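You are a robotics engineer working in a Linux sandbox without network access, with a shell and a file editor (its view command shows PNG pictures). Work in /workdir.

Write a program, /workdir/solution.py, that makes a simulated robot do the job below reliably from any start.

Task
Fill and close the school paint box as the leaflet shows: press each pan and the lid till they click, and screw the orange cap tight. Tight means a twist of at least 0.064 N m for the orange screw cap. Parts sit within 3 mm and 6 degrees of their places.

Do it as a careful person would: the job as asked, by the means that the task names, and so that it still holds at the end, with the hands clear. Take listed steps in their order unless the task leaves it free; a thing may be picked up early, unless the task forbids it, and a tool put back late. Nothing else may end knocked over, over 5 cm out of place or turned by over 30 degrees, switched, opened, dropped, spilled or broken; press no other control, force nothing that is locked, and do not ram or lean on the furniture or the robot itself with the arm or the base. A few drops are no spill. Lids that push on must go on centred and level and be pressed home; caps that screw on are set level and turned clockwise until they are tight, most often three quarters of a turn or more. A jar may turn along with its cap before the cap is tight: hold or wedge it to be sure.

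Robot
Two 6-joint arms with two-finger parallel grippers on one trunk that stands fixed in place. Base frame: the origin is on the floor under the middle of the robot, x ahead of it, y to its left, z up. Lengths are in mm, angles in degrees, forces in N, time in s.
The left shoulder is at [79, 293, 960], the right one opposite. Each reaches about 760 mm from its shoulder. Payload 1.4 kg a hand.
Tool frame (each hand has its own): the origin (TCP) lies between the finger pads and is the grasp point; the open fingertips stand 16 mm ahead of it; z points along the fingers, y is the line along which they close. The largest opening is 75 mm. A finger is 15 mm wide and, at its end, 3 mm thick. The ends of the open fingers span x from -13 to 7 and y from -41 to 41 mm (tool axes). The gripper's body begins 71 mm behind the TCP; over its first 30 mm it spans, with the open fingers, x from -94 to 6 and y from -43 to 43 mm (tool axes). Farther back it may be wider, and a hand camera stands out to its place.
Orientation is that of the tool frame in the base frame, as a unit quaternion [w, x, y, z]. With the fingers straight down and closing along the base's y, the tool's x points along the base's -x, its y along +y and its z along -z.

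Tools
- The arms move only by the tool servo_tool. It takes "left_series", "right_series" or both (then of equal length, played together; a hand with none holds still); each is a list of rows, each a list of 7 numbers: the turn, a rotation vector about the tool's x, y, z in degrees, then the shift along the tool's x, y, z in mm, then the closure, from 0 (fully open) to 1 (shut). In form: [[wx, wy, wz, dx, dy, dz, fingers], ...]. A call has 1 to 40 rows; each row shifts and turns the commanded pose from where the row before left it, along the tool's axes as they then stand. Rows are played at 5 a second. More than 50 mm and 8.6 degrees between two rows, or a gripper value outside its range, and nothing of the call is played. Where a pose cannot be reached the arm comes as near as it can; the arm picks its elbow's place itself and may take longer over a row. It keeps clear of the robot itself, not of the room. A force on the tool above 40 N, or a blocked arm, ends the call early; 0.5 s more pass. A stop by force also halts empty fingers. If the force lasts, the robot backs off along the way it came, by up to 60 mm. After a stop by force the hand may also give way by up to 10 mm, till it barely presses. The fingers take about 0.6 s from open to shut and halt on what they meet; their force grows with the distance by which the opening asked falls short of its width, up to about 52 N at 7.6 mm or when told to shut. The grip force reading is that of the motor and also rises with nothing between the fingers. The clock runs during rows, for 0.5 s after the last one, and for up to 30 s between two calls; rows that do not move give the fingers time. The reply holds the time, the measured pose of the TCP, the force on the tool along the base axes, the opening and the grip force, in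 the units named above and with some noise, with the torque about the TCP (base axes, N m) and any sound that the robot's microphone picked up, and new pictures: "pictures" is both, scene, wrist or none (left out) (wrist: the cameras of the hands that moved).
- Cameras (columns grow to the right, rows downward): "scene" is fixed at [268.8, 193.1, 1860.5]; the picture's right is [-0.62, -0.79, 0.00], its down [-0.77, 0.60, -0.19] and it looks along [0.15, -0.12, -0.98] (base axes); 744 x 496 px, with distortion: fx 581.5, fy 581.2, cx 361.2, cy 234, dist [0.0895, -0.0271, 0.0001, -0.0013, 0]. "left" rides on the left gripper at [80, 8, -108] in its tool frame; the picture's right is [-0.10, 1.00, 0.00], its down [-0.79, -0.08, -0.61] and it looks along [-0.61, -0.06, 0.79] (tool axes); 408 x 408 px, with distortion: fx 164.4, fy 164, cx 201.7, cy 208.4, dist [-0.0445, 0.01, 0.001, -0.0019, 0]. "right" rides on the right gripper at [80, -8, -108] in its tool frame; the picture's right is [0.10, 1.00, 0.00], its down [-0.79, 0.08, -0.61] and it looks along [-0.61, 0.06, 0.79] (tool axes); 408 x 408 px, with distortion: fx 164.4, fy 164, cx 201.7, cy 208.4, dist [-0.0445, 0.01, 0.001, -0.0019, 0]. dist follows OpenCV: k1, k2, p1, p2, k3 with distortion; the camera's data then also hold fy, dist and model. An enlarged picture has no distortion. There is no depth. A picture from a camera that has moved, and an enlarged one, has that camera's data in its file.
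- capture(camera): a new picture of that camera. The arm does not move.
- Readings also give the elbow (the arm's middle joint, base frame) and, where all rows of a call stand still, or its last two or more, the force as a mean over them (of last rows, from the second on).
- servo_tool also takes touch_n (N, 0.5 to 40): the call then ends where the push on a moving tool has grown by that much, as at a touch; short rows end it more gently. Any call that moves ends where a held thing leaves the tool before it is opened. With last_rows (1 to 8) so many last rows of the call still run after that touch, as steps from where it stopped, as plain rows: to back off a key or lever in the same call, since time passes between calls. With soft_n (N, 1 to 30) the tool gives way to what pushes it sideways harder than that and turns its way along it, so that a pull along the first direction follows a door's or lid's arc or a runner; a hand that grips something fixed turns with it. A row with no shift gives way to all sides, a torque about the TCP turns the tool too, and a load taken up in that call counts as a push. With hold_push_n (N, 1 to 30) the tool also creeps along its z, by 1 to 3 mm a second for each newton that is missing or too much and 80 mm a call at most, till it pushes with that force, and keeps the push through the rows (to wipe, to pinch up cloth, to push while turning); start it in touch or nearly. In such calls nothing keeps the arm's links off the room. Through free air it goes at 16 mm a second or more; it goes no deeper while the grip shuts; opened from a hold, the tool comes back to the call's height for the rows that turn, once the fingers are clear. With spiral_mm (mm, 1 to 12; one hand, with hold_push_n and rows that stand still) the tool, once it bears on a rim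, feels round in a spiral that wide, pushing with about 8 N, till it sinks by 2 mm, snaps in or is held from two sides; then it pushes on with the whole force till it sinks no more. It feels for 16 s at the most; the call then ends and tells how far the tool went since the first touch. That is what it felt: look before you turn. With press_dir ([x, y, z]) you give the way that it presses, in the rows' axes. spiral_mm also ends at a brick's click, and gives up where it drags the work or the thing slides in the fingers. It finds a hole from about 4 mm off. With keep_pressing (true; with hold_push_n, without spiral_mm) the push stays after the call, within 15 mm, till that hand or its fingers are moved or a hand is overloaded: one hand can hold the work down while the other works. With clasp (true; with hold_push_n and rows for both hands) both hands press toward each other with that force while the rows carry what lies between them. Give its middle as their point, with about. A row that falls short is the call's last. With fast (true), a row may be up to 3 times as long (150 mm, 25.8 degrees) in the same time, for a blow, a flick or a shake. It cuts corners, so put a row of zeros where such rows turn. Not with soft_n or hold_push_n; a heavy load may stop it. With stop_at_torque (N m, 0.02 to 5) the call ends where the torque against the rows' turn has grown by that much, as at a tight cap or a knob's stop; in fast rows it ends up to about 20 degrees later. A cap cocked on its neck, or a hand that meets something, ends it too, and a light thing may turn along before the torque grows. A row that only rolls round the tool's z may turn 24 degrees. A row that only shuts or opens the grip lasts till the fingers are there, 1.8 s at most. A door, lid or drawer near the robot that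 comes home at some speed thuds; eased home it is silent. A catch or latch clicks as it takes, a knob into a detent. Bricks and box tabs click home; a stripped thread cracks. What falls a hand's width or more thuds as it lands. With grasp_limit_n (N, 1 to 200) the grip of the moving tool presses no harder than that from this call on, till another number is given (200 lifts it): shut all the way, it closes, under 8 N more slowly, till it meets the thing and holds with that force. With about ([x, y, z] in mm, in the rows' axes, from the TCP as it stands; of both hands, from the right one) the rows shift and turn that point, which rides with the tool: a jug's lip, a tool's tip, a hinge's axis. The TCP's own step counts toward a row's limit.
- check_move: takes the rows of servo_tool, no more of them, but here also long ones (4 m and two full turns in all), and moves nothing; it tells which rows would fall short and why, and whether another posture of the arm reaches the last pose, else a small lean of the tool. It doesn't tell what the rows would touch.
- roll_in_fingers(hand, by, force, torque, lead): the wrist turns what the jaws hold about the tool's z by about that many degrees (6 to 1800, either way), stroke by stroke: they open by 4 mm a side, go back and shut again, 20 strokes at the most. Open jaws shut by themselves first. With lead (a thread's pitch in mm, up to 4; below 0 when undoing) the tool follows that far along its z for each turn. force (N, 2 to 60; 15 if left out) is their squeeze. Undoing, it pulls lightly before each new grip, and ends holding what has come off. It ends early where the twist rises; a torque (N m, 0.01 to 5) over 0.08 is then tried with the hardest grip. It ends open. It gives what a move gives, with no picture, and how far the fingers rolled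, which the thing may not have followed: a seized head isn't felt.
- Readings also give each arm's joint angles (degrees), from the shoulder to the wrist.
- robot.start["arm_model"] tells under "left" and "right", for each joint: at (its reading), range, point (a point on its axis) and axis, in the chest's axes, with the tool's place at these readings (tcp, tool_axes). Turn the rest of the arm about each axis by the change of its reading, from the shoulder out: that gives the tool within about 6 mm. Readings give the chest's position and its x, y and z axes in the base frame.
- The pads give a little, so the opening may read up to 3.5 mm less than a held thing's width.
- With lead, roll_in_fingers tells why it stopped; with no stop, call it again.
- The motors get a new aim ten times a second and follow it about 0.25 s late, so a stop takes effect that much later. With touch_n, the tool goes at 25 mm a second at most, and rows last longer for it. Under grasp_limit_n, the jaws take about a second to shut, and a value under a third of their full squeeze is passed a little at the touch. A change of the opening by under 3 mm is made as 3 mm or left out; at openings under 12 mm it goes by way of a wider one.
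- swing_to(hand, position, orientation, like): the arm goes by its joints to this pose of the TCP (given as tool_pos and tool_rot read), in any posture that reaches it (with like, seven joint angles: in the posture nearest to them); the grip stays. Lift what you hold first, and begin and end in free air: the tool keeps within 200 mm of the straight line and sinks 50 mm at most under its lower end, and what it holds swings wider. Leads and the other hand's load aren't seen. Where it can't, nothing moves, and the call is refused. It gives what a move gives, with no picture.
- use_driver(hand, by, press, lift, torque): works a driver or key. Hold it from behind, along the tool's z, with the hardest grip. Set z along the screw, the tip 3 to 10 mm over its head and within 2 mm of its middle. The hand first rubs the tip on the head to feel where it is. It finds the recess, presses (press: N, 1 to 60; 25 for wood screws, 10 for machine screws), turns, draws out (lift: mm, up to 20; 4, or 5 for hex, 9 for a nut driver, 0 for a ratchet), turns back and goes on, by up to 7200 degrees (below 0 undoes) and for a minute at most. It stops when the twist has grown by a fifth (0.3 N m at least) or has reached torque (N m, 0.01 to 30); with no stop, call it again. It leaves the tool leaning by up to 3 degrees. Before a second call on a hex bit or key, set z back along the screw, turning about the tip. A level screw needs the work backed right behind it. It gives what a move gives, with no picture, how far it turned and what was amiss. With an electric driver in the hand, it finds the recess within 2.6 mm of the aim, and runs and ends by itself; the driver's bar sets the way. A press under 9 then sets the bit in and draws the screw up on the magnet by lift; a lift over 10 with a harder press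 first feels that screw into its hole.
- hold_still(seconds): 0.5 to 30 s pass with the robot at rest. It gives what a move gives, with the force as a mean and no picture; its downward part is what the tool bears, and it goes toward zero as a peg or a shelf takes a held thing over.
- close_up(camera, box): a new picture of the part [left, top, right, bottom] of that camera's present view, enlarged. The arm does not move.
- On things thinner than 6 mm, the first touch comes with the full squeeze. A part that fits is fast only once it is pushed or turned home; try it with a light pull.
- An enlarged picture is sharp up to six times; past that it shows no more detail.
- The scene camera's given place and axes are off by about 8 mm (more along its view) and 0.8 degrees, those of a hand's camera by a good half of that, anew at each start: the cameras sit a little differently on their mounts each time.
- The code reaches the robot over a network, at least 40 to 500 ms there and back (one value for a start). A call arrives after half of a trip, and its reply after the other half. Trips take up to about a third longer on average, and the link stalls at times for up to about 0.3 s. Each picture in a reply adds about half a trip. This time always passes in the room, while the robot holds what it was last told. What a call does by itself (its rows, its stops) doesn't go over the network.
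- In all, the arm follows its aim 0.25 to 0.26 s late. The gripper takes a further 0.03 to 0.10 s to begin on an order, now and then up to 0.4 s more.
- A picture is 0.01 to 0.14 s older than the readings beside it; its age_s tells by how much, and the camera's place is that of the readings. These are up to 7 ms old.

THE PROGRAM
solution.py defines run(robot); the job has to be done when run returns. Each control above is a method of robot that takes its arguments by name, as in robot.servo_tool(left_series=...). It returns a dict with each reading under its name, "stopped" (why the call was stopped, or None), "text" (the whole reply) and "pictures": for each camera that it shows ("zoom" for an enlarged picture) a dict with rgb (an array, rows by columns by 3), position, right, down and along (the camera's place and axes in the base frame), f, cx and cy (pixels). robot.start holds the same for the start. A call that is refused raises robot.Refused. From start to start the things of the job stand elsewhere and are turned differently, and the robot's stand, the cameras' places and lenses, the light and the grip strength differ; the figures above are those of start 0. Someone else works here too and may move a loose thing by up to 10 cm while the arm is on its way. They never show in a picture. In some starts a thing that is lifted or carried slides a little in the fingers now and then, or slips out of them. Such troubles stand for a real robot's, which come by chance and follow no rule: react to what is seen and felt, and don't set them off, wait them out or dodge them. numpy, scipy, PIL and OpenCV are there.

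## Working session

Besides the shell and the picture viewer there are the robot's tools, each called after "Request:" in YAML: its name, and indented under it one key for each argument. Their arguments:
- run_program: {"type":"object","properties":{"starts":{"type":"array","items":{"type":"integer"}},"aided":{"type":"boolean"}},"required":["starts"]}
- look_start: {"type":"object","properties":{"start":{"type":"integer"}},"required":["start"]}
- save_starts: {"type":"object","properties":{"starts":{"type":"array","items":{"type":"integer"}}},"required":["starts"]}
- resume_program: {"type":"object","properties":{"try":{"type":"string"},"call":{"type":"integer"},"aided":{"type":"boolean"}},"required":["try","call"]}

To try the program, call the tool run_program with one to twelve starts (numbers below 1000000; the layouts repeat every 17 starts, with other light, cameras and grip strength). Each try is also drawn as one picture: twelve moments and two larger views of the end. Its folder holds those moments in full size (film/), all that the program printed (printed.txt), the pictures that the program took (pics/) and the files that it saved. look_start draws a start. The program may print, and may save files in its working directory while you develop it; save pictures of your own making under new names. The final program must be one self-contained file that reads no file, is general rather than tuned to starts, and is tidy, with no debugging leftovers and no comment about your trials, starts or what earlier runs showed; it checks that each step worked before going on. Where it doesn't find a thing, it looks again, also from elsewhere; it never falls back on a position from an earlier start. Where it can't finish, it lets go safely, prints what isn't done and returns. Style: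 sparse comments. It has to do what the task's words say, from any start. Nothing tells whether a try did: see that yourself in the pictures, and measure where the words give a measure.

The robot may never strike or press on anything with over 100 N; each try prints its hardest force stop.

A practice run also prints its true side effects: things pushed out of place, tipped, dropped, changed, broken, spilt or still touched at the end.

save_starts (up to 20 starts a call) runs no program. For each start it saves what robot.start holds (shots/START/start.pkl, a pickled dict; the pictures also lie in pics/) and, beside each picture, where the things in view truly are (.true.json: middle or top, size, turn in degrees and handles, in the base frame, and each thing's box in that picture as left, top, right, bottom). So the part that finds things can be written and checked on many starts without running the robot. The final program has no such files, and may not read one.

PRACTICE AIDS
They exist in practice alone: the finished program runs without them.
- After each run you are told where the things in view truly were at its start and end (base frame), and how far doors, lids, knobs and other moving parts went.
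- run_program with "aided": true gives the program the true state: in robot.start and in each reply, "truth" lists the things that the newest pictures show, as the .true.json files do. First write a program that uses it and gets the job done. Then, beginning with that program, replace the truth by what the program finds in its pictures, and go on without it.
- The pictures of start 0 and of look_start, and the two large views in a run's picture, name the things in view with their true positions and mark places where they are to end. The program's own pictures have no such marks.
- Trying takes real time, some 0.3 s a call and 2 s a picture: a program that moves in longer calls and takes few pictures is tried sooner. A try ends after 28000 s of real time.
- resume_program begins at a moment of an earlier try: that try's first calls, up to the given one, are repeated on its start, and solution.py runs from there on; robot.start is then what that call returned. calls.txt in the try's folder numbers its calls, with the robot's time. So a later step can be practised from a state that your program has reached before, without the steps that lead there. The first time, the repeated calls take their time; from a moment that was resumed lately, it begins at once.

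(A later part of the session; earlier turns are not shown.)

Request:
run_program:
  starts: [75,82,79]
  aided: true

```text
start 75: the program ran to its end; ended at 1055 s after 865 calls; force stops 0; side effects: none; picture: runs/028_start75/film.png
truly, at the start (base frame, mm): paint brush middle [451.0, 370.0, 764.0], turned -90.0 degrees; yellow dabber middle [532.0, 274.0, 761.0], turned -117.0 degrees; green eraser middle [391.0, 500.0, 759.0], turned -128.0 degrees; square water well middle [350.0, 266.0, 758.0], turned -166.0 degrees; white paint pan middle [397.0, -348.0, 751.0], turned 41.0 degrees; yellow paint pan middle [462.0, -272.0, 759.0], turned 178.0 degrees; orange paint pan middle [388.0, -120.0, 759.0], turned 100.0 degrees; red paint pan middle [546.0, -108.0, 759.0], turned 151.0 degrees; pink paint pan middle [483.0, -214.0, 759.0], turned -147.0 degrees; purple paint pan middle [594.0, -209.0, 759.0], turned -84.0 degrees; blue paint pan middle [466.0, -125.0, 759.0], turned -108.0 degrees; teal paint pan middle [564.0, -255.0, 759.0], turned -122.0 degrees; green paint pan middle [542.0, -200.0, 759.0], turned 62.0 degrees; brown paint pan middle [510.0, -308.0, 759.0], turned 109.0 degrees; grey paint pan middle [374.0, -210.0, 759.0], turned 47.0 degrees; black paint pan middle [340.0, -264.0, 747.0], turned 33.0 degrees
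truly, at the end (base frame, mm): paint brush middle [474.0, 118.0, 768.0], turned -90.0 degrees; yellow dabber middle [518.0, 2.0, 765.0], turned -90.0 degrees; green eraser middle [474.0, 2.0, 763.0], turned -90.0 degrees; square water well middle [565.0, 2.0, 768.0], turned 179.0 degrees; white paint pan middle [569.0, 187.0, 764.0], turned -90.0 degrees; yellow paint pan middle [569.0, 159.0, 764.0], turned 90.0 degrees; orange paint pan middle [569.0, 131.0, 764.0], turned 90.0 degrees; red paint pan middle [546.0, -108.0, 759.0], turned 151.0 degrees; pink paint pan middle [483.0, -214.0, 759.0], turned -147.0 degrees; purple paint pan middle [594.0, -209.0, 759.0], turned -84.0 degrees; blue paint pan middle [466.0, -125.0, 759.0], turned -108.0 degrees; teal paint pan middle [564.0, -255.0, 759.0], turned -123.0 degrees; green paint pan middle [542.0, -200.0, 759.0], turned 62.0 degrees; brown paint pan middle [510.0, -308.0, 759.0], turned 108.0 degrees; grey paint pan middle [374.0, -210.0, 759.0], turned 47.0 degrees; black paint pan middle [340.0, -264.0, 747.0], turned 33.0 degrees
[428]  poke orange pan
[532] SETBACK cap the part is not where it was take transfer fit_in
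[547] SETBACK cap the part is not where it was take transfer fit_in
[560] SETBACK cap the part is not where it was take transfer fit_in
done 9 cpu 65 clicks 4 mem 351

start 82: the program ran to its end; ended at 1090 s after 827 calls; force stops 0; side effects: none; picture: runs/028_start82/film.png
truly, at the start (base frame, mm): paint brush middle [500.0, 320.0, 764.0], turned -90.0 degrees; yellow dabber middle [442.0, 462.0, 758.0], turned -90.0 degrees; green eraser middle [442.0, 295.0, 759.0], turned -106.0 degrees; square water well middle [373.0, 383.0, 752.0], turned 103.0 degrees; white paint pan middle [671.0, -247.0, 759.0], turned -131.0 degrees; yellow paint pan middle [401.0, -217.0, 751.0], turned 169.0 degrees; orange paint pan middle [396.0, -275.0, 751.0], turned -139.0 degrees; red paint pan middle [628.0, -373.0, 759.0], turned 90.0 degrees; pink paint pan middle [537.0, -281.0, 759.0], turned 58.0 degrees; purple paint pan middle [389.0, -343.0, 747.0], turned 70.0 degrees; blue paint pan middle [619.0, -270.0, 759.0], turned 34.0 degrees; teal paint pan middle [649.0, -194.0, 759.0], turned -152.0 degrees; green paint pan middle [542.0, -139.0, 759.0], turned 92.0 degrees; brown paint pan middle [580.0, -386.0, 754.0], turned 161.0 degrees; grey paint pan middle [593.0, -156.0, 759.0], turned -169.0 degrees; black paint pan middle [462.0, -255.0, 759.0], turned -118.0 degrees
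truly, at the end (base frame, mm): paint brush middle [522.0, 69.0, 768.0], turned -90.0 degrees; yellow dabber middle [565.0, -47.0, 765.0], turned 90.0 degrees; green eraser middle [523.0, -47.0, 763.0], turned -90.0 degrees; square water well middle [614.0, -47.0, 768.0], turned -179.0 degrees; white paint pan middle [617.0, 137.0, 764.0], turned -90.0 degrees; yellow paint pan middle [617.0, 109.0, 764.0], turned 90.0 degrees; orange paint pan middle [617.0, 81.0, 764.0], turned 90.0 degrees; red paint pan middle [628.0, -373.0, 759.0], turned 90.0 degrees; pink paint pan middle [537.0, -281.0, 759.0], turned 58.0 degrees; purple paint pan middle [389.0, -343.0, 747.0], turned 70.0 degrees; blue paint pan middle [619.0, -270.0, 759.0], turned 34.0 degrees; teal paint pan middle [649.0, -194.0, 759.0], turned -152.0 degrees; green paint pan middle [542.0, -139.0, 759.0], turned 92.0 degrees; brown paint pan middle [580.0, -388.0, 754.0], turned 162.0 degrees; grey paint pan middle [593.0, -156.0, 759.0], turned -169.0 degrees; black paint pan middle [462.0, -255.0, 759.0], turned -118.0 degrees
[333]   !! left ['grip', 'let_go', 'release'] ["left hand out of reach, approached as far as the arm can: row 1 (row 1: the arm can't take that pose from this"]
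[457]   !! left ['follow', 'press', 'insert'] ['heard: snap', 'stops so far: 1', 'stopped in row 3 (left hand): the arm was blocked; the commanded pose is now the measured one']
[459]   !! left ['grip', 'let_go', 'release'] ["left hand out of reach, approached as far as the arm can: row 1 (row 1: the arm can't take that pose from this", 'stops so far: 1']
[501]   !! left ['follow', 'press', 'insert'] ['heard: snap', 'stops so far: 2', 'stopped in row 3 (left hand): the arm was blocked (hand on something outside); the commanded pose is now the m']
[504]   !! left ['grip', 'let_go', 'release'] ["left hand out of reach, approached as far as the arm can: row 1 (row 1: the arm can't take that pose from this", 'stops so far: 2']
[1081]   !! left ['grip', 'let_go', 'release'] ["left hand out of reach, approached as far as the arm can: row 1 (row 1: the arm can't take that pose from this", 'stops so far: 2']
done 9 cpu 54 clicks 4 mem 341

start 79: the program ran to its end; ended at 1248 s after 1020 calls; force stops 0; side effects: none; picture: runs/028_start79/film.png
truly, at the start (base frame, mm): paint brush middle [501.0, 370.0, 764.0], turned -90.0 degrees; yellow dabber middle [412.0, 444.0, 758.0], turned -16.0 degrees; green eraser middle [426.0, 326.0, 759.0], turned -139.0 degrees; square water well middle [471.0, 257.0, 764.0], turned -72.0 degrees; white paint pan middle [668.0, -365.0, 747.0], turned -91.0 degrees; yellow paint pan middle [508.0, -217.0, 759.0], turned -42.0 degrees; orange paint pan middle [508.0, -292.0, 759.0], turned 4.0 degrees; red paint pan middle [410.0, -154.0, 754.0], turned 90.0 degrees; pink paint pan middle [652.0, -228.0, 759.0], turned 76.0 degrees; purple paint pan middle [506.0, -122.0, 759.0], turned 2.0 degrees; blue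 paint pan middle [557.0, -102.0, 759.0], turned 92.0 degrees; teal paint pan middle [398.0, -307.0, 751.0], turned 135.0 degrees; green paint pan middle [394.0, -103.0, 747.0], turned -97.0 degrees; brown paint pan middle [602.0, -140.0, 759.0], turned -177.0 degrees; grey paint pan middle [586.0, -240.0, 759.0], turned 62.0 degrees; black paint pan middle [427.0, -232.0, 759.0], turned 135.0 degrees
truly, at the end (base frame, mm): paint brush middle [524.0, 120.0, 768.0], turned -90.0 degrees; yellow dabber middle [568.0, 4.0, 765.0], turned -90.0 degrees; green eraser middle [526.0, 10.0, 766.0], turned -90.0 degrees; square water well middle [615.0, 3.0, 768.0], turned -90.0 degrees; white paint pan middle [619.0, 187.0, 764.0], turned 89.0 degrees; yellow paint pan middle [619.0, 159.0, 764.0], turned -90.0 degrees; orange paint pan middle [619.0, 131.0, 764.0], turned -90.0 degrees; red paint pan middle [409.0, -154.0, 754.0], turned 90.0 degrees; pink paint pan middle [652.0, -228.0, 759.0], turned 76.0 degrees; purple paint pan middle [506.0, -122.0, 759.0], turned 2.0 degrees; blue paint pan middle [557.0, -102.0, 759.0], turned 92.0 degrees; teal paint pan middle [453.0, 10.0, 759.0], turned 105.0 degrees; green paint pan middle [394.0, -103.0, 747.0], turned -97.0 degrees; brown paint pan middle [602.0, -140.0, 759.0], turned -177.0 degrees; grey paint pan middle [586.0, -240.0, 759.0], turned 62.0 degrees; black paint pan middle [427.0, -232.0, 759.0], turned 135.0 degrees
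[231] SETBACK white pan the part is not where it was take transfer fit_in
[967]   !! right ['grip', 'turn_cap', 'tighten'] ['stopped in row 1 (right hand): the held thing left the tool; the commanded pose is now the measured one']
[967] SETBACK cap stopped in row 1 (right hand): the held thing left the tool; grip turn_cap tighten
done 9 cpu 65 clicks 4 mem 331
```

```bash
cd /workdir; for r in 75 82 79; do echo == $r; grep -v 'box [lr] \|hold \|slid' runs/028_start$r/trace.txt | awk '/===== cap/,/===== brush/'  | grep -v 'offset line_up' | cut -c1-170; done
```

```text
== 75
[517|147] ===== cap cpu 37
[517|147] plan left at [133.8 -30.9  -1.3] w 31.7 tilt 43 cost 9.6 g [ 0.  11.5  6. ] askew 2 margin 4
[528|148]    track find<take 0.5 50 [ 7.6  0.3  0.1 -0.2 -7.7  0.6] open 45.3
[528|149]    track find<take 0.57 50 [-2.3  2.4  2.8 -0.1 -1.   0.7] open 45.3
[532|150]    track find<take 0.49 64 [-1.2 -0.7  0.7 -0.4 -0.5  2.2] open 45.3
[532|150] ** SETBACK cap the part is not where it was take transfer fit_in
[534|150]  look_again cap [133.8 -30.9  -1.3]
[538|152]   identify [133.8 -30.9   6. ] ('cap', 0.66, array([132. , -31.7,   0.6]), 42)
[538|152] plan left at [132.  -31.7   0.6] w 31.7 tilt 43 cost 13.0 g [-0.7 11.4  6.4] askew 5 margin 6
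[542|153]    track find<take 0.63 50 [ 5.8 -2.1 -1.3 -0.2 -6.7  0.3] open 45.4
[542|154]    track find<take 0.68 50 [ 1.8 -0.1  0.8 -0.2 -8.1 -0.4] open 45.4
[547|155]    track find<take 0.44 65 [ 0.1  0.7  1.5 -0.3  0.8  1.4] open 45.4
[547|155] ** SETBACK cap the part is not where it was take transfer fit_in
[548|155]  look_again cap [132.  -31.7   0.6]
[552|157]   identify [132.  -31.7   6. ] ('cap', 0.66, array([131.3, -29.6,   1.1]), 42)
[552|157] plan left at [131.3 -29.6   1.1] w 31.7 tilt 44 cost 15.5 g [-0.  11.5  6. ] askew 2 margin 14
[556|158]    track find<take 0.55 50 [ 8.8 -3.  -2.  -0.1 -7.9 -0.1] open 46.1
[556|159]    track find<take 0.61 50 [ 6.7 -2.3 -1.   0.  -9.  -1.2] open 46.1
[560|160]    track find<take 0.43 65 [ 2.1 -2.   1.7 -1.3  1.5  4.9] open 46.1
[560|160] ** SETBACK cap the part is not where it was take transfer fit_in
[562|160]  look_again cap [131.3 -29.6   1.1]
[566|162]   identify [131.3 -29.6   6. ] ('cap', 0.67, array([131.3, -29.7,   1.3]), 42)
[566|162] plan left at [131.3 -29.7   1.3] w 31.7 tilt 45 cost 18.4 g [ 0.  11.5  7. ] askew 2 margin 8
[569|163]    track find<take 0.47 50 [ 8.6  0.6 -1.7 -0.1 -8.3  0.5] open 46.1
[569|164]    track find<take 0.58 50 [-1.2  1.8  0.9 -0.1 -0.7  0.6] open 46.1
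[572|165]    track find<take 0.56 64 [-3.5 -1.   0.7  0.1 -0.2 -0.3] open 46.1
[575|166]    track find<take 0.56 64 [-4.1 -0.9  0.4  0.1  0.8 -0.3] open 46.1
[579|167]  taken 30.1 paint []
[579|167]  bring put_down [-108.  -140.    37.1] tilt 55 up [0.  0.5 0.9]
[586|168]   let_go 47.7 [-0.9  0.4  2.7] [ 1.  3. -1.] at [-113.4 -139.5   23.6] yaw -15 w 30.1
[590|168]  look_again cap [-107.9 -140.9   13.1]
[602|170]   identify [-107.9 -140.9    6. ] ('cap', 0.89, array([-111.8, -139. ,    5.6]), 1)
[602|170] plan right at [-111.8 -139.     5.6] w 31.7 tilt 31 cost 2.0 g [ 0.   5.8 15. ] askew 0 margin 40
[608|171]    track find<take 0.92 64 [-0.9 -0.5  0.1 -1.8 -0.5  0. ] open 47.0
[610|172]    track find<take 0.9 64 [-0.9  1.3  0.4 -0.5 -0.1 -0. ] open 47.0
[614|173]    track find<take 0.88 64 [ 0.6 -1.1  0.5 -0.  -0.   0. ] open 47.0
[618|174]  taken 30.9 paint []
[618|174]  bring insert [ 39. -88.  59.] tilt 29 up [0. 0. 1.]
[636|186]   offset feel_in [-0.4 -0.7 -0.6  0.   0.3 -0.1] F [0.5 0.  1. ]
[636|186]   let_go 41.7 [0.5 0.  1. ] [-4.  8.  2.] at [ 33.7 -88.9  43.6] yaw 15 w 30.9
[641|188]    seat cap 1 0.96 50 [ 0.1  0.3  0.3 -0.2  0.5  0. ]
[641|188]  inserted cap True [0. 0. 0. 0. 0. 0.]
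[641|188]  stroke right 13 38 [-1.8 -6.8 40.7]
[644|190]    seat cap 1 0.96 50 [-0.4  0.6  1.7 -0.9  0.2  0. ]
[664|191]   turned (False, 12) 29.8 [-1.  -0.9  2.4] [4. 0. 3.]
[664|191]   let_go 50.0 [-1.  -0.9  2.4] [4. 0. 3.] at [ 32.9 -87.1  43.6] yaw -15 w 29.8
[671|193]    seat cap 1 0.95 50 [ 0.1  0.3  2.1 -0.9  0.2  0. ]
[687|194]   !! right ['turn_cap', 'tighten', 'fit_in'] ['stopped in row 7 (right hand): the torque grew by the amount asked; the commanded pose is now the measured one']
[687|194]   turned (True, 6) 30.1 [-1.6  0.3 -0.9] [ 3. -3. -4.]
[687|194]   let_go 50.0 [-1.6  0.3 -0.9] [ 3. -3. -4.] at [ 35.  -90.3  40.4] yaw 33 w 30.1
[692|196]    seat cap 1 0.94 50 [ 0.1  0.4  1.5 -1.1  0.2  0. ]
[710|197]   turned (False, 12) 30.6 [-7.1 -6.6  3.5] [-1. -4.  3.]
[710|197]   let_go 50.0 [-7.1 -6.6  3.5] [-1. -4.  3.] at [ 33.8 -87.7  43.1] yaw -15 w 30.6
[716|199]    seat cap 1 0.95 50 [ 0.1  0.3  1.  -1.   0.2 -0. ]
[734|200]   turned (False, 12) 30.6 [-1.3 -2.2  2.1] [ 3.  0. 11.]
[734|200]   let_go 50.0 [-1.3 -2.2  2.1] [ 3.  0. 11.] at [ 32.5 -86.9  38.6] yaw -14 w 30.6
[740|202]    seat cap 1 0.95 50 [ 0.2  0.3  0.7 -1.1  0.2 -0. ]
[757|203]   !! right ['turn_cap', 'tighten', 'fit_in'] ['stopped in row 9 (right hand): the torque grew by the amount asked; the commanded pose is now the measured one']
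[757|203]   turned (True, 7) 30.6 [1.1 0.2 0.4] [ 2.  5. -3.]
[757|203]   let_go 50.0 [1.1 0.2 0.4] [ 2.  5. -3.] at [ 35.1 -89.1  39.6] yaw 23 w 30.6
[762|205]    seat cap 1 0.95 50 [-0.2  0.5  0.4 -1.4  0.3  0. ]
[776|206]   !! right ['turn_cap', 'tighten', 'fit_in'] ['stopped in row 9 (right hand): the torque grew by the amount asked; the commanded pose is now the measured one']
[776|206]   turned (True, 8) 30.1 [1.6 0.9 1.3] [-7.  9. -4.]
[776|206]   let_go 50.0 [1.6 0.9 1.3] [-7.  9. -4.] at [ 33.6 -89.1  39.6] yaw 14 w 30.1
[782|208]    seat cap 1 0.95 50 [ 0.5  0.3  0.1 -1.3  0.3 -0. ]
[790|209]   turned (False, 0) 34.7 [0.9 0.7 0.9] [ 0. 10. 10.]
[790|209]   let_go 50.0 [0.9 0.7 0.9] [ 0. 10. 10.] at [ 36.1 -95.6  37.3] yaw 75 w 34.7
[795|211]    seat cap 1 0.94 50 [-0.3  0.4  0.  -1.3  0.2  0. ]
[812|212]   !! right ['turn_cap', 'tighten', 'fit_in'] ['stopped in row 7 (right hand): the torque grew by the amount asked; the commanded pose is now the measured one']
[812|212]   turned (True, 6) 30.6 [-0.4 -0.7  0.1] [-2. -7.  0.]
[812|212]   let_go 50.0 [-0.4 -0.7  0.1] [-2. -7.  0.] at [ 35.1 -91.   39.9] yaw 27 w 30.6
[818|214]    seat cap 1 0.95 50 [-0.2  0.4 -0.1 -1.2  0.2  0. ]
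[836|215]   !! right ['turn_cap', 'tighten', 'fit_in'] ['stopped in row 11 (right hand): the torque grew by the amount asked; the commanded pose is now the measured on']
[836|215]   turned (True, 10) 30.6 [0.6 2.2 2. ] [-2.  6. -1.]
[836|215]   let_go 50.0 [0.6 2.2 2. ] [-2.  6. -1.] at [ 34.1 -88.2  45.4] yaw 3 w 30.6
[842|217]    seat cap 1 0.95 50 [ 0.   0.3 -0.6 -1.2  0.2  0. ]
[855|218]   !! right ['turn_cap', 'tighten', 'fit_in'] ['stopped in row 3 (right hand): the torque grew by the amount asked; the commanded pose is now the measured one']
[855|218]   turned (True, 1) 30.1 [-2.7 -1.7  0.2] [-3. -2.  5.]
[855|218]   let_go 50.0 [-2.7 -1.7  0.2] [-3. -2.  5.] at [ 35.  -93.5  39.8] yaw 70 w 30.1
[860|220]    seat cap 1 0.95 50 [-0.   0.  -0.7 -0.9  0.1  0. ]
[861|220] ===== brush cpu 55
== 82
[617|173] ===== cap cpu 38
[617|173] plan right at [-143.9  110.7    5.3] w 31.7 tilt 30 cost 2.5 g [ 0.   5.8 15. ] askew 0 margin 29
[621|174]    track find<take 0.93 64 [-2.9  1.9  1.4 -0.6  0.7 -0. ] open 44.1
[626|175]    track find<take 0.91 64 [ 1.8 -4.1  1.2 -0.2  0.2 -0. ] open 44.1
[628|176]    track find<take 0.92 64 [-1.1 -2.1  0.8 -0.2  0.   0. ] open 44.1
[632|177]  taken 30.9 paint []
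[632|177]  bring insert [ 39. -88.  59.] tilt 30 up [0. 0. 1.]
[650|189]   offset feel_in [-0.7  0.3 -1.2 -0.9  0.1 -0.1] F [0.1 1.3 0.9]
[650|189]   let_go 41.7 [0.1 1.3 0.9] [-1.  6.  1.] at [ 34.1 -91.4  42. ] yaw 30 w 30.9
[656|191]    seat cap 1 0.95 50 [ 0.2 -0.3  0.6 -0.3  0.4 -0. ]
[656|191]  inserted cap True [0. 0. 0. 0. 0. 0.]
[656|191]  stroke right 10 38 [-3.5 -6.1 40.7]
[658|193]    seat cap 1 0.95 50 [ 0.2  0.3  2.  -0.6  0.2  0. ]
[674|194]   turned (False, 9) 30.2 [-1.7 -2.   3.8] [ 6. -7. 10.]
[674|194]   let_go 50.0 [-1.7 -2.   3.8] [ 6. -7. 10.] at [ 32.1 -86.6  38.1] yaw -7 w 30.2
[680|196]    seat cap 1 0.96 50 [ 0.2  0.4  1.9 -0.9  0.3  0. ]
[699|197]   turned (False, 9) 30.7 [-7.  -3.   3.5] [-1. -9.  3.]
[699|197]   let_go 50.0 [-7.  -3.   3.5] [-1. -9.  3.] at [ 30.8 -87.6  39.6] yaw -7 w 30.7
[705|199]    seat cap 1 0.95 50 [ 0.1  0.5  1.5 -0.9  0.3  0. ]
[720|200]   turned (False, 9) 30.0 [ 0.3 -0.3  2.2] [ 0. -1.  3.]
[720|200]   let_go 50.0 [ 0.3 -0.3  2.2] [ 0. -1.  3.] at [ 31.5 -87.5  38.5] yaw -7 w 30.0
[726|202]    seat cap 1 0.93 50 [-0.1  0.2  1.  -0.6  0.1  0. ]
[743|203]   turned (False, 9) 30.9 [-2.5 -0.5  2.3] [ 4. -9.  1.]
[743|203]   let_go 50.0 [-2.5 -0.5  2.3] [ 4. -9.  1.] at [ 31.3 -86.9  39.2] yaw -7 w 30.9
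[749|205]    seat cap 1 0.97 50 [ 0.1  0.5  1.1 -1.   0.3  0. ]
[767|206]   turned (False, 9) 30.4 [ 0.6 -0.8  1.2] [ 2.  4. 11.]
[767|206]   let_go 50.0 [ 0.6 -0.8  1.2] [ 2.  4. 11.] at [ 30.8 -86.6  38.6] yaw -7 w 30.4
[773|208]    seat cap 1 0.96 50 [ 0.3  0.3  0.7 -0.9  0.2  0. ]
[793|209]   turned (False, 9) 30.7 [-2.  -0.9  2.8] [ 0. -7.  0.]
[793|209]   let_go 50.0 [-2.  -0.9  2.8] [ 0. -7.  0.] at [ 32.4 -87.5  40.4] yaw -7 w 30.7
[799|211]    seat cap 1 0.97 50 [-0.   0.4 -0.1 -1.1  0.4  0. ]
[818|212]   turned (False, 9) 30.0 [-2.2 -1.   1.9] [ 4. -4.  0.]
[818|212]   let_go 50.0 [-2.2 -1.   1.9] [ 4. -4.  0.] at [ 31.7 -87.2  39.6] yaw -7 w 30.0
[824|214]    seat cap 1 0.97 50 [-0.2  0.4 -0.1 -1.   0.4  0. ]
[841|215]   !! right ['turn_cap', 'tighten', 'fit_in'] ['stops so far: 2', 'stopped in row 10 (right hand): the torque grew by the amount asked; the commanded pose is now
[841|215]   turned (True, 8) 30.4 [1.8 1.4 0.5] [ 0.  5. -1.]
[841|215]   let_go 50.0 [1.8 1.4 0.5] [ 0.  5. -1.] at [ 33.8 -87.8  39.3] yaw -1 w 30.4
[847|217]    seat cap 1 0.96 50 [ 0.1  0.1 -0.5 -0.8  0.3  0. ]
[862|218]   !! right ['turn_cap', 'tighten', 'fit_in'] ['stops so far: 2', 'stopped in row 3 (right hand): the torque grew by the amount asked; the commanded pose is now 
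[862|218]   turned (True, 1) 30.7 [-5.8 -1.5  0.6] [ 3. -3. -8.]
[862|218]   let_go 50.0 [-5.8 -1.5  0.6] [ 3. -3. -8.] at [ 33.7 -92.7  40.6] yaw 49 w 30.7
[867|220]    seat cap 1 0.96 50 [-0.   0.1 -0.6 -0.9  0.3  0. ]
[869|220] ===== brush cpu 43
== 79
[682|207] ===== cap cpu 43
[682|207] plan right at [-144.3   47.     5.8] w 31.7 tilt 39 cost 3.5 g [ 0.   7.  14.1] askew 0 margin 25
[693|208]    track find<take 0.94 64 [ 0.   1.2  0.3 -2.2 -0.5 -0. ] open 45.9
[695|209]    track find<take 0.92 64 [-1.5  0.5  0.7 -0.5  0.  -0. ] open 45.9
[699|210]    track find<take 0.92 64 [ 0.5 -1.3  1.   0.   0.   0. ] open 45.9
[702|211]  taken 30.0 paint []
[702|211]  bring insert [ 39. -88.  59.] tilt 37 up [0. 0. 1.]
[722|223]   offset feel_in [-1.2  0.2 -0.7 -0.1  0.2  0. ] F [-10.9  -4.9   0.7]
[722|223]   let_go 41.7 [-10.9  -4.9   0.7] [ 0. -2.  5.] at [ 33.3 -91.8  44.3] yaw 30 w 30.0
[728|225]    seat cap 1 0.97 50 [ 0.7 -0.4  0.9 -0.5  0.6 -0. ]
[728|225]  inserted cap True [0. 0. 0. 0. 0. 0.]
[728|225]  stroke right 9 45 [-4.1 -7.  39.8]
[730|227]    seat cap 1 0.96 50 [ 0.5  0.4  2.7 -1.1  0.4 -0. ]
[748|228]   turned (False, 8) 30.0 [-0.7 -1.3  1.3] [ 2. -5.  5.]
[748|228]   let_go 50.0 [-0.7 -1.3  1.3] [ 2. -5.  5.] at [ 31.6 -88.9  41.6] yaw 1 w 30.0
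[754|230]    seat cap 1 0.95 50 [ 0.6  0.3  2.2 -1.3  0.5 -0. ]
[770|231]   !! right ['turn_cap', 'tighten', 'fit_in'] ['stopped in row 6 (right hand): the torque grew by the amount asked; the commanded pose is now the measured one']
[770|231]   turned (True, 5) 30.0 [1.  0.2 0.2] [ 4. -4.  4.]
[770|231]   let_go 50.0 [1.  0.2 0.2] [ 4. -4.  4.] at [ 32.7 -90.3  39.2] yaw 24 w 30.0
[775|233]    seat cap 1 0.93 50 [-0.5  0.8  1.7 -1.3  0.5  0. ]
[793|234]   !! right ['turn_cap', 'tighten', 'fit_in'] ['stopped in row 8 (right hand): the torque grew by the amount asked; the commanded pose is now the measured one']
[793|234]   turned (True, 6) 30.0 [2.6 2.4 1.4] [-2.  0. -9.]
[793|234]   let_go 50.0 [2.6 2.4 1.4] [-2.  0. -9.] at [ 29.9 -89.2  38. ] yaw 15 w 30.0
[798|236]    seat cap 1 0.95 50 [-0.3  0.6  1.6 -1.1  0.4  0. ]
[815|237]   turned (False, 8) 30.4 [-2.  -2.4  3.2] [-5. -3.  7.]
[815|237]   let_go 50.0 [-2.  -2.4  3.2] [-5. -3.  7.] at [ 28.6 -88.7  38.2] yaw 0 w 30.4
[821|239]    seat cap 1 0.94 50 [ 0.1  0.2  1.1 -0.9  0.4  0. ]
[838|240]   turned (False, 8) 30.4 [0.5 0.9 1.9] [-6. -5.  3.]
[838|240]   let_go 50.0 [0.5 0.9 1.9] [-6. -5.  3.] at [ 31.2 -88.4  43.9] yaw 0 w 30.4
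[844|242]    seat cap 1 0.95 50 [ 0.4  0.   0.9 -1.   0.4 -0. ]
[865|243]   turned (False, 8) 30.7 [-1.9 -0.6  2.1] [ 2. -8. 12.]
[865|243]   let_go 50.0 [-1.9 -0.6  2.1] [ 2. -8. 12.] at [ 28.6 -88.1  37.3] yaw 1 w 30.7
[870|245]    seat cap 1 0.94 50 [-0.2  0.3  0.5 -1.   0.3  0. ]
[889|246]   turned (False, 8) 30.4 [-2.2 -1.3  2.9] [ 1. -8.  2.]
[889|246]   let_go 50.0 [-2.2 -1.3  2.9] [ 1. -8.  2.] at [ 30.5 -88.   41.5] yaw 0 w 30.4
[894|248]    seat cap 1 0.94 50 [ 0.1  0.2  0.2 -1.   0.4  0. ]
[910|249]   !! right ['turn_cap', 'tighten', 'fit_in'] ['stopped in row 9 (right hand): the torque grew by the amount asked; the commanded pose is now the measured one']
[910|249]   turned (True, 7) 30.4 [2.3 2.6 1. ] [-1.  2. -8.]
[910|249]   let_go 50.0 [2.3 2.6 1. ] [-1.  2. -8.] at [ 31.2 -88.2  38.3] yaw 9 w 30.4
[915|251]    seat cap 1 0.95 50 [ 0.1  0.2 -0.1 -1.2  0.5  0. ]
[934|252]   turned (False, 8) 30.4 [-0.2  0.3  2.8] [-1. -1.  2.]
[934|252]   let_go 50.0 [-0.2  0.3  2.8] [-1. -1.  2.] at [ 29.2 -88.8  41.6] yaw 1 w 30.4
[940|254]    seat cap 1 0.95 50 [-0.2  0.2 -0.3 -1.1  0.4  0. ]
[955|255]   !! right ['turn_cap', 'tighten', 'fit_in'] ['stopped in row 6 (right hand): the torque grew by the amount asked; the commanded pose is now the measured one']
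[955|255]   turned (True, 5) 30.7 [0.9 1.4 0.6] [ 3. -6.  0.]
[955|255]   let_go 50.0 [0.9 1.4 0.6] [ 3. -6.  0.] at [ 32.8 -90.7  39.2] yaw 25 w 30.7
[960|257]    seat cap 1 0.94 50 [ 0.9 -0.4 -0.6 -1.1  0.4 -0. ]
[967|258] **   !! right ['grip', 'turn_cap', 'tighten'] ['stopped in row 1 (right hand): the held thing left the tool; the commanded pose is now the measured one']
[967|258] ** SETBACK cap stopped in row 1 (right hand): the held thing left the tool; grip turn_cap tighten
[967|258]   let_go 36.7 [-4.5 -2.5  1.9] [ 3. -1. -1.] at [ 35.3 -92.1  40.1] yaw 61 w 30.7
[970|258]  look_again cap [ 39.9 -88.4  27.9]
[990|264]    seat cap 3 0.89 149 [-0.4 -0.3 -0.7  0.3  1.  -0. ]
[990|264]   in_box True [ 39.5 -88.6  27.2] [ -1.8   0.5 100. ]
[990|264]  stroke right 10 45 [-4.1 -7.  39.8]
[1000|266]    seat cap 1 0.97 50 [ 0.1  0.3  0.  -1.1  0.4  0. ]
[1017|267]   !! right ['turn_cap', 'tighten', 'fit_in'] ['stopped in row 5 (right hand): the torque grew by the amount asked; the commanded pose is now the measured one']
[1017|267]   turned (True, 4) 29.7 [-0.2  0.1  1.4] [ 1. -5.  0.]
[1017|267]   let_go 50.0 [-0.2  0.1  1.4] [ 1. -5.  0.] at [ 33.2 -90.   43.6] yaw 29 w 29.7
[1022|269]    seat cap 1 0.96 50 [-0.   0.2 -0.6 -1.2  0.5  0. ]
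[1038|270]   !! right ['turn_cap', 'tighten', 'fit_in'] ['stopped in row 3 (right hand): the torque grew by the amount asked; the commanded pose is now the measured one']
[1038|270]   turned (True, 1) 30.4 [-3.6 -2.1  0.1] [-2.  5.  0.]
[1038|270]   let_go 50.0 [-3.6 -2.1  0.1] [-2.  5.  0.] at [ 32.6 -92.9  39.5] yaw 56 w 30.4
[1042|272]    seat cap 1 0.95 50 [ 0.   0.  -0.7 -1.   0.4 -0. ]
[1043|272] ===== brush cpu 49
```

```bash
cd /workdir && grep -v 'box [lr] \|hold \|slid' runs/028_start79/trace.txt | awk '/===== eraser/,0' | cut -c1-170; echo; grep -B4 -A4 'out of reach' runs/028_start82/trace.txt | cut -c1-250 | head -40; grep -n "can't take" runs/028_start82/calls.txt | head -3
```

```text
[1089|290] ===== eraser cpu 51
[1089|290] plan left at [-149.3  234.5    7.3] w 40.0 tilt 31 cost 4.2 g [ -0.   -5.8 -17.5] askew 0 margin 43
[1094|291]    track find<take 0.86 62 [-0.5  0.6  0.5  0.5  0.2 -0.4] open 54.1
[1099|292]    track find<take 0.81 62 [-0.4 -1.1  1.3  1.2  0.4  0.3] open 54.1
[1103|293]    track find<take 0.78 62 [-1.7  1.7  1.2 -0.1 -0.1  0.1] open 54.1
[1107|294]  taken 37.6 paint []
[1107|294]  bring insert [-51.  -88.   40.4] tilt 30 up [ 0.  0. -1.]
[1113|298]   offset line_up [-4.8 -8.2  0.7 -0.3 -0.6  0. ] F [0.2 0.4 2.8]
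[1116|300]   offset line_up [-3.1 -5.1  0.7 -0.3  0.  -0.6] F [-1.5  1.4  1.7]
[1119|302]   offset line_up [-1.2 -0.4  2.1  0.2  3.5 -0.3] F [-0.6  0.4  0.3]
[1122|304]   offset line_up [2.5 3.9 0.4 0.2 1.3 0.2] F [-0.5  0.2 -0.1]
[1128|306]   offset feel_in [  0.4   0.7  -3.    0.1 -13.4   0.2] F [-1.2  1.   1.8]
[1132|308]   offset feel_in [ -0.2  -0.5  -2.9  -0.2 -13.    0.2] F [-1.   1.2  1.2]
[1136|310]   offset feel_in [-2.1  0.5 -5.1  0.2 -0.3 -0.1] F [ 0.  -0.5  3.3]
[1140|312]   offset feel_in [ 0.  -0.8 -2.   0.1 -0.5 -0.2] F [-1.7  0.8  1.4]
[1140|312]   let_go 50.0 [-1.7  0.8  1.4] [3. 5. 1.] at [-53.9 -86.9  30.6] yaw 0 w 37.6
[1146|314]    seat eraser 1 0.94 26 [ 0.7  0.7  1.3 -0.2 -0.   0.1]
[1146|314]  inserted eraser True [0. 0. 0. 0. 0. 0.]
[1146|314] ===== dabber cpu 56
[1146|314] plan left at [-164.4  354.1    5.8] w 36.0 tilt 51 cost 7.3 g [  0.   -7.  -16.2] askew 0 margin 13
[1151|315]    track find<take 0.94 62 [-1.2  1.8  0.3  0.   0.9  0.3] open 49.5
[1155|316]    track find<take 0.89 62 [-0.1 -2.   0.3 -0.1 -0.  -0.5] open 49.5
[1158|317]    track find<take 0.8 62 [-1.3 -0.9  0.4 -0.  -0.  -0. ] open 49.5
[1160|318]    track find<take 0.81 62 [-1.5 -1.9  0.3 -0.1  0.   0.1] open 49.5
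[1163|319]  taken 28.1 paint []
[1163|319]  bring insert [ -9. -88.  42.] tilt 38 up [ 0.  0. -1.]
[1170|323]   offset line_up [ -6.3 -11.6   0.2   0.1   0.1  -0.3] F [-1.7  1.6 -0.4]
[1174|325]   offset line_up [-1.9 -1.9 -0.4 -0.3  0.2 -0.1] F [ 0.6 -0.5  0.3]
[1177|327]   offset line_up [-1.2 -1.7 -0.  -0.3  0.1 -0.1] F [1.4 0.6 1.2]
[1180|329]   offset line_up [ 1.1 -0.8  2.4 -0.1 -5.6 -0. ] F [ 1.8 -0.6  0.1]
[1185|331]   offset feel_in [-1.3  1.2 -2.8  0.6 -0.9  0.1] F [-0.5  1.2  1.8]
[1185|331]   let_go 46.0 [-0.5  1.2  1.8] [0. 8. 0.] at [-17.2 -88.6  29.3] yaw 0 w 28.1
[1191|333]    seat dabber 1 0.96 28 [ 0.4  0.7  0.9  0.  -0.  -0.3]
[1191|333]  inserted dabber True [0. 0. 0. 0. 0. 0.]
[1191|333] ===== lid cpu 59
[1191|333] plan left at [ 40.5 283.3  18.2] w 60.0 tilt 29 cost 1.6 g [-5.7  0.  37.2] askew 0 margin 26
[1195|334]    track find<take 0.67 267 [ 0.6 -0.9 -0.1 -0.3 -0.3 -0. ] open 74.2
[1199|335]    track find<take 0.67 259 [ 0.2  0.5  0.2 -0.1  0.1  0. ] open 74.2
[1204|336]    track find<take 0.66 244 [-0.5  0.8  0.4  0.1 -0.   0.1] open 74.2
[1208|337]    track find<take 0.67 245 [-0.3 -0.7  0.4  0.   0.1  0.2] open 74.2
[1211|338]  taken 59.4 paint []
[1211|338]  bring insert [ 0.   0.  78.3] tilt 30 up [0. 0. 1.]
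[1220|342]   offset line_up [-4.  -6.2 -1.4  1.2 -1.1  0.6] F [-0.6 -0.3  0.6]
[1223|344]   offset line_up [-1.5 -4.5  2.2 -0.1 -0.3 -0.2] F [0.  0.1 0.7]
[1227|346]   offset line_up [-0.8 -4.4  1.  -0.5 -0.  -0.4] F [ 0.4 -0.6  0.9]
[1230|348]   offset line_up [ 0.9 -2.1  2.8 -0.5 -0.3 -0.1] F [-3.6  3.2  0.8]
[1236|350]   offset feel_in [ 0.2  0.2 -0.5 -0.   0.2  0.2] F [ 0.7 -0.1  1.6]
[1239|350]   !! left ['follow', 'press', 'insert'] ['heard: snap']
[1239|350]   pressed clicks 4 [ 0.3 -0.7 13.2] [24. 27.  7.]
[1239|350]   let_go 70.0 [ 0.3 -0.7 13.2] [24. 27.  7.] at [-9.8  1.6 58.9] yaw 0 w 59.4
[1244|350]  inserted lid True [0. 0. 0. 0. 0. 0.]

[327|96]   offset feel_in [-1.2 -0.1 -0.7 -0.2 -0.1 -0. ] F [ 3.5 -0.8  1. ]
[330|96]   !! left ['follow', 'press', 'insert'] ['heard: snap']
[330|96]   pressed clicks 1 [ 2.4 -0.5 13.9] [12. 11. -5.]
[330|96]   let_go 32.0 [ 2.4 -0.5 13.9] [12. 11. -5.] at [32.4 94.6 23.2] yaw -1 w 21.0
[333|96] **   !! left ['grip', 'let_go', 'release'] ["left hand out of reach, approached as far as the arm can: row 1 (row 1: the arm can't take that pose from this"]
[336|96]  inserted white pan True [0. 0. 0. 0. 0. 0.]
[336|96] ===== yellow pan cpu 28
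[336|96] plan right at [-180.  -315.    -0.1] w 32.0 tilt 38 cost 11.3 g [ 9.1  0.  10.4] askew 0 margin 14
[345|97]    track find<take 0.85 84 [-0.6  1.3 -0.3 -0.1  0.4  0. ] open 47.0
--
[452|128]   offset feel_in [-0.7 -0.2 -1.1  0.1  0.2  0.2] F [ 0.8 -0.4  1.8]
[457|128] **   !! left ['follow', 'press', 'insert'] ['heard: snap', 'stops so far: 1', 'stopped in row 3 (left hand): the arm was blocked; the commanded pose is now the measured one']
[457|128]   pressed clicks 2 [ 0.4 -0.2 -0.2] [13. 17.  5.]
[457|128]   let_go 25.5 [ 0.4 -0.2 -0.2] [13. 17.  5.] at [37.1 66.8 28.7] yaw -1 w 21.0
[459|128] **   !! left ['grip', 'let_go', 'release'] ["left hand out of reach, approached as far as the arm can: row 1 (row 1: the arm can't take that pose from this", 'stops so far: 1']
[463|128]  inserted yellow pan True [0. 0. 0. 0. 0. 0.]
[463|128] ===== orange pan cpu 32
[463|128] plan left at [-127.8 -116.2    8.6] w 22.0 tilt 29 cost 5.7 g [ 0.   5.8 16.4] askew 0 margin 26
[466|129]    track find<take 0.99 76 [-1.3  0.4 -0.4 -0.1 -0.1 -0.1] open 35.9
--
[496|144]   offset feel_in [-0.1  0.3 -1.4 -0.1  0.2 -0. ] F [-0.7  0.5  1.2]
[501|144] **   !! left ['follow', 'press', 'insert'] ['heard: snap', 'stops so far: 2', 'stopped in row 3 (left hand): the arm was blocked (hand on something outside); the commanded pose is now the m']
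[501|144]   pressed clicks 3 [-2.8  2.2  1.6] [ 8. 24.  1.]
[501|144]   let_go 25.5 [-2.8  2.2  1.6] [ 8. 24.  1.] at [36.6 39.5 27.5] yaw 0 w 21.0
[504|144] **   !! left ['grip', 'let_go', 'release'] ["left hand out of reach, approached as far as the arm can: row 1 (row 1: the arm can't take that pose from this", 'stops so far: 2']
[507|144]  inserted orange pan True [0. 0. 0. 0. 0. 0.]
[507|144] ===== water well cpu 34
[507|144] plan left at [-202.9  342.4    3.1] w 34.0 tilt 36 cost 17.4 g [  0.    5.2 -10.4] askew 0 margin 35
[513|145]    track find<take 0.92 40 [-0.3  1.7 -0.1 -0.1 -0.1 -0.4] open 47.9
--
[1074|293]   offset feel_in [ 0.6 -0.3 -0.1  0.1 -0.1  0.2] F [0.3 0.2 0.7]
[1079|293]   !! left ['follow', 'press', 'insert'] ['heard: snap', 'stops so far: 2']
[1079|293]   pressed clicks 4 [ 0.7 -1.8 17.6] [44. 26.  7.]
[1079|293]   let_go 70.0 [ 0.7 -1.8 17.6] [44. 26.  7.] at [-11.8  -1.5  57.1] yaw -1 w 59.2
[1081|293] **   !! left ['grip', 'let_go', 'release'] ["left hand out of reach, approached as far as the arm can: row 1 (row 1: the arm can't take that pose from this", 'stops so far: 2']
[1085|293]  inserted lid True [0. 0. 0. 0. 0. 0.]
```

```bash
cd /workdir && cat dev/t1.py; python dev/t1.py eraser 1100 028_start79; sed -n '1,3p' runs/028_start82/calls.txt | cut -c1-300; awk '$0 ~ / 33[0-6]\.[0-9]/' runs/028_start82/calls.txt | cut -c1-260 | head -20
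```

```text
from lib import *
np.set_printoptions(precision=0,suppress=True)
for run in sys.argv[3:]:
    L=load(f'runs/{run}/log.pkl'); last=None; print(run)
    for i,l in enumerate(L):
        for t in l.get('truth') or []:
            if sys.argv[1] in t['name'] and l['time']>float(sys.argv[2]):
                k=np.array(t['centre'])
                if last is None or norm(k-last)>float(os.environ.get("TH",1.5)): print(' ',i,round(l['time']),l['tag'],k,t['yaw'],t.get('tilt')); last=k
028_start79
  293 1103 find<take [426. 326. 759.] -139.0 0
  294 1107 check_hold<take [424. 324. 784.] -139.0 1
  295 1110 check_hold<bring [530.  11. 788.] -90.0 6
  297 1113 check_hold<offset [530.  11. 768.] -90.0 6
  299 1116 check_hold<offset [528.   8. 768.] -90.0 6
  301 1119 check_hold<offset [527.   3. 768.] -90.0 7
  303 1122 check_hold<offset [523.  -1. 770.] -91.0 4
  305 1128 check_hold<offset [525.   2. 764.] -91.0 3
  307 1132 check_hold<offset [526.   4. 764.] -91.0 3
  309 1136 check_hold<offset [528.   3. 767.] -90.0 3
  311 1140 check_hold<offset [526.   4. 764.] -90.0 3
  341 1220 check_hold<offset [527.   0. 769.] -90.0 17
  343 1223 check_hold<offset [526.  -5. 777.] -90.0 59
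  347 1230 check_hold<offset [526.  10. 766.] -90.0 7
1 0.8 s swing_to
2 4.3 s servo_tool
3 4.4 s close_up
210 330.2 s servo_tool
211 331.3 s servo_tool
212 332.8 s servo_tool
213 333.8 s servo_tool
214 334.8 s servo_tool
215 336.1 s servo_tool
```

```bash
cd /workdir && cat dev/v5.py; python dev/v5.py 028_start75 148 149 150 151 152 153 155 165 166
```

```text
from lib import *
L=load(glob.glob('runs/'+sys.argv[1])[0]+'/log.pkl'); idx=[]
for a in sys.argv[2:]:
    idx+=list(range(*map(int,a.split(':')))) if ':' in a else [int(a)]
ims=[]
for i in idx:
    l=L[i]; im=gam(cv2.imdecode(l['jpg'],1)[...,::-1].copy())
    for u in l.get('uv',[]):
        if abs(u).max()<2000: cv2.circle(im,tuple((u*16).round().astype(int).tolist()),12,(255,0,0),-1,cv2.LINE_AA,4)
    ims.append(im)
mont(ims,'pics/a.png',min(4,len(ims)),[f"{i} {L[i]['tag']} {L[i].get('share') or 0:.2f}" for i in idx])
```

View /workdir/pics/a.png

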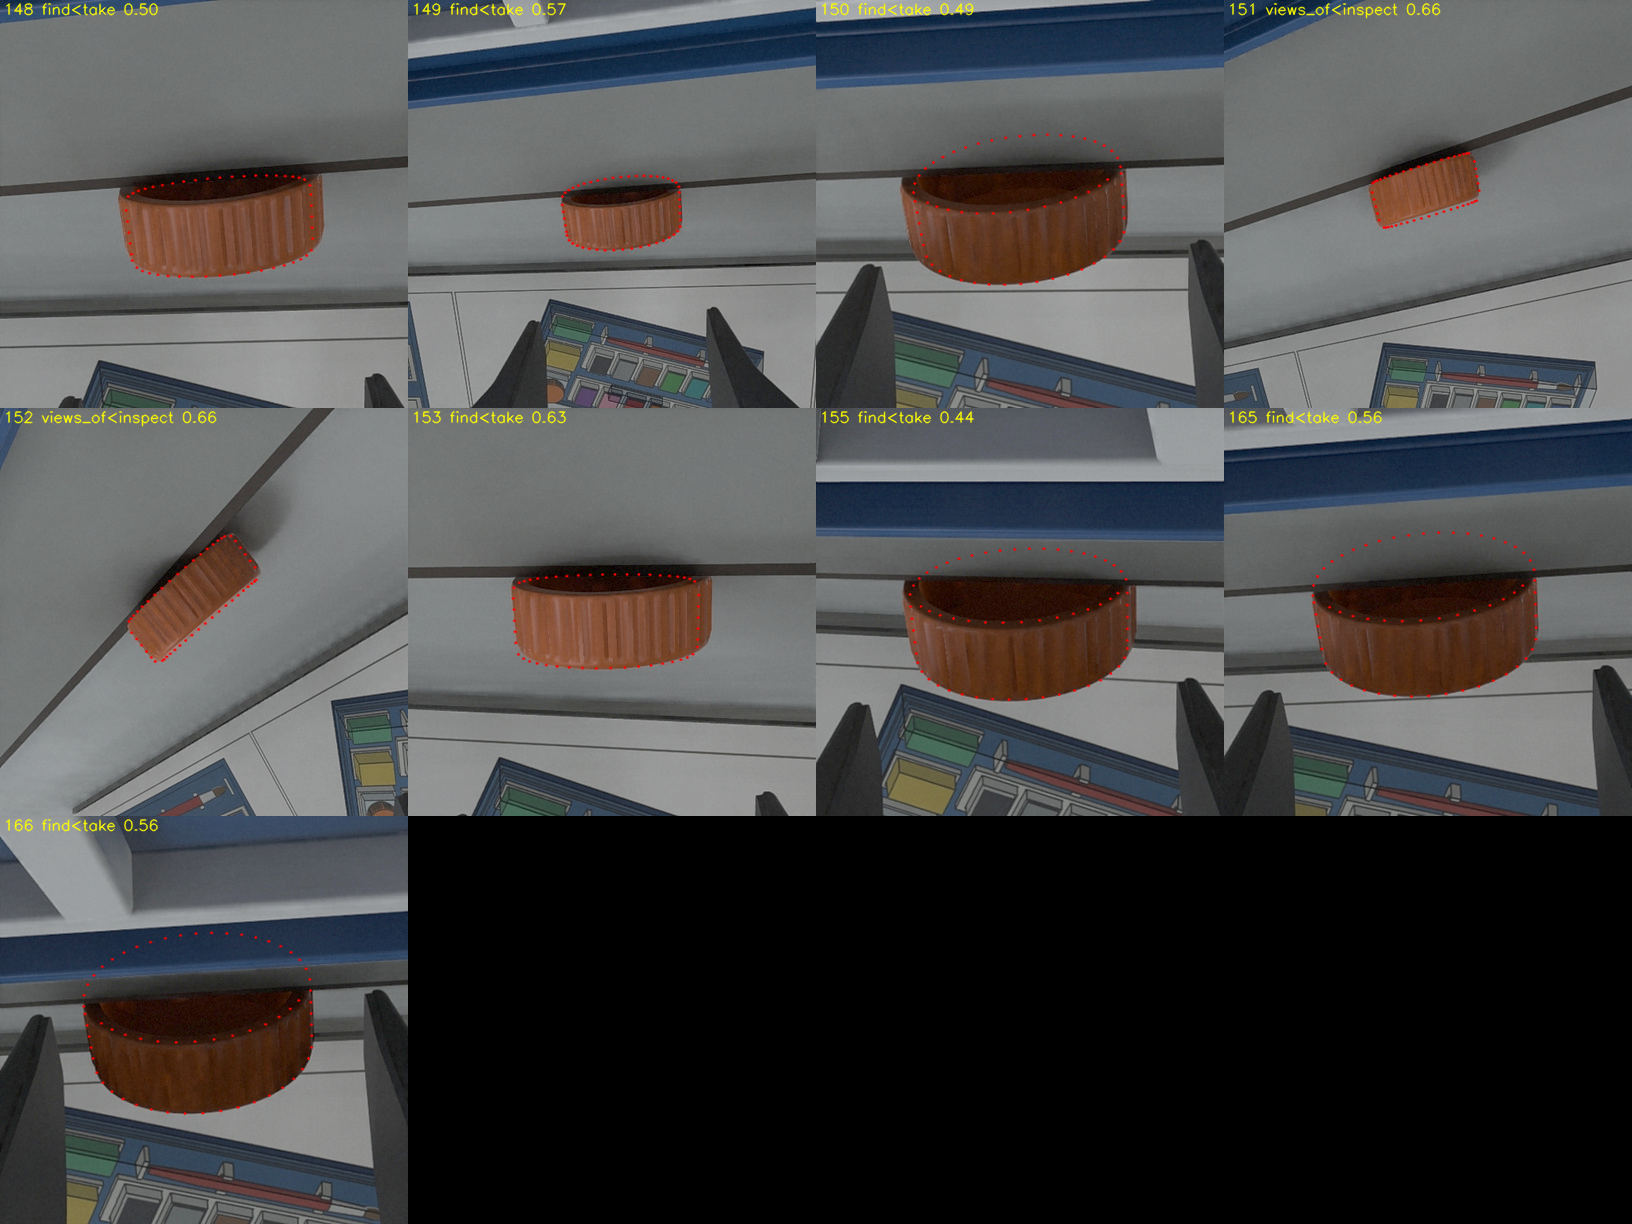

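```bash
cd /workdir && sed -n '/===== lid/,$p' runs/028_start79/trace.txt | cut -c1-150
```

```text
[1191|333] ===== lid cpu 59
[1191|333] plan left at [ 40.5 283.3  18.2] w 60.0 tilt 29 cost 1.6 g [-5.7  0.  37.2] askew 0 margin 26
[1195|334]    track find<take 0.67 267 [ 0.6 -0.9 -0.1 -0.3 -0.3 -0. ] open 74.2
[1199|335]    track find<take 0.67 259 [ 0.2  0.5  0.2 -0.1  0.1  0. ] open 74.2
[1204|336]    track find<take 0.66 244 [-0.5  0.8  0.4  0.1 -0.   0.1] open 74.2
[1208|337]    track find<take 0.67 245 [-0.3 -0.7  0.4  0.   0.1  0.2] open 74.2
[1211|338]    slid? 0.71 228 [ 1.2  0.  -0.4 -0.1 -0.1  0.4]
[1211|338]    hold take 0.59 230 1 [ 0.4  0.   0.1 -0.4  0.2 -0.1] open 59.4
[1211|338]  taken 59.4 paint []
[1211|338]  bring insert [ 0.   0.  78.3] tilt 30 up [0. 0. 1.]
[1214|339]    slid? 0.49 228 [ 0.7 -0.  -0.4  0.3 -0.2  0.5]
[1214|339]    hold bring 0.47 230 2 [-0.  0. -0.  0. -0.  0.] open 59.4
[1214|340]    box l True 0.84 647 [ 1.5  1.   0.2  0.1 -0.1  0.1]
[1220|341]    slid? 0.42 232 [-0.1 -0.  -0.  -0.  -0.1  0.1]
[1220|341]    hold offset 0.42 232 3 [-0.  -0.  -0.  -0.  -0.   0.1] open 59.4
[1220|342]    box l True 0.8 648 [-0.1  0.5 -0.4  0.1 -0.1  0. ]
[1220|342]   offset line_up [-4.  -6.2 -1.4  1.2 -1.1  0.6] F [-0.6 -0.3  0.6]
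[1223|343]    slid? 0.47 232 [ 0.3 -0.   0.   0.1 -0.2  0.3]
[1223|343]    hold offset 0.46 232 4 [ 0.1 -0.   0.   0.  -0.1  0.1] open 59.4
[1223|344]    box l True 0.8 641 [-0.7 -1.7  0.1  0.  -0.  -0.2]
[1223|344]   offset line_up [-1.5 -4.5  2.2 -0.1 -0.3 -0.2] F [0.  0.1 0.7]
[1227|345]    slid? 0.45 225 [ 5.6  0.  -0.9  0.  -3.2  0.2]
[1227|345]    hold offset 0.4 232 4 [ 0.   0.  -0.   0.1  0.   0.1] open 59.4
[1227|346]    box l True 0.8 643 [-0.3 -0.6  0.1 -0.  -0.  -0. ]
[1227|346]   offset line_up [-0.8 -4.4  1.  -0.5 -0.  -0.4] F [ 0.4 -0.6  0.9]
[1230|347]    slid? 0.57 225 [ 4.   0.  -1.7 -0.2 -1.3 -0.1]
[1230|347]    hold offset 0.46 232 4 [ 0.  -0.   0.   0.   0.   0.1] open 59.4
[1230|348]    box l True 0.79 623 [ 0.1 -0.  -0.   0.   0.1 -0. ]
[1230|348]   offset line_up [ 0.9 -2.1  2.8 -0.5 -0.3 -0.1] F [-3.6  3.2  0.8]
[1236|349]    slid? 0.51 227 [ 3.3  0.  -1.3 -0.2 -1.2 -0.1]
[1236|349]    hold offset 0.49 221 4 [ 0.   0.   0.   0.  -0.   0.1] open 59.4
[1236|350]    box l True 0.8 600 [ 0.2  0.4 -0.3  0.  -0.   0.1]
[1236|350]   offset feel_in [ 0.2  0.2 -0.5 -0.   0.2  0.2] F [ 0.7 -0.1  1.6]
[1239|350]   !! left ['follow', 'press', 'insert'] ['heard: snap']
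[1239|350]   pressed clicks 4 [ 0.3 -0.7 13.2] [24. 27.  7.]
[1239|350]   let_go 70.0 [ 0.3 -0.7 13.2] [24. 27.  7.] at [-9.8  1.6 58.9] yaw 0 w 59.4
[1244|350]  inserted lid True [0. 0. 0. 0. 0. 0.]
```

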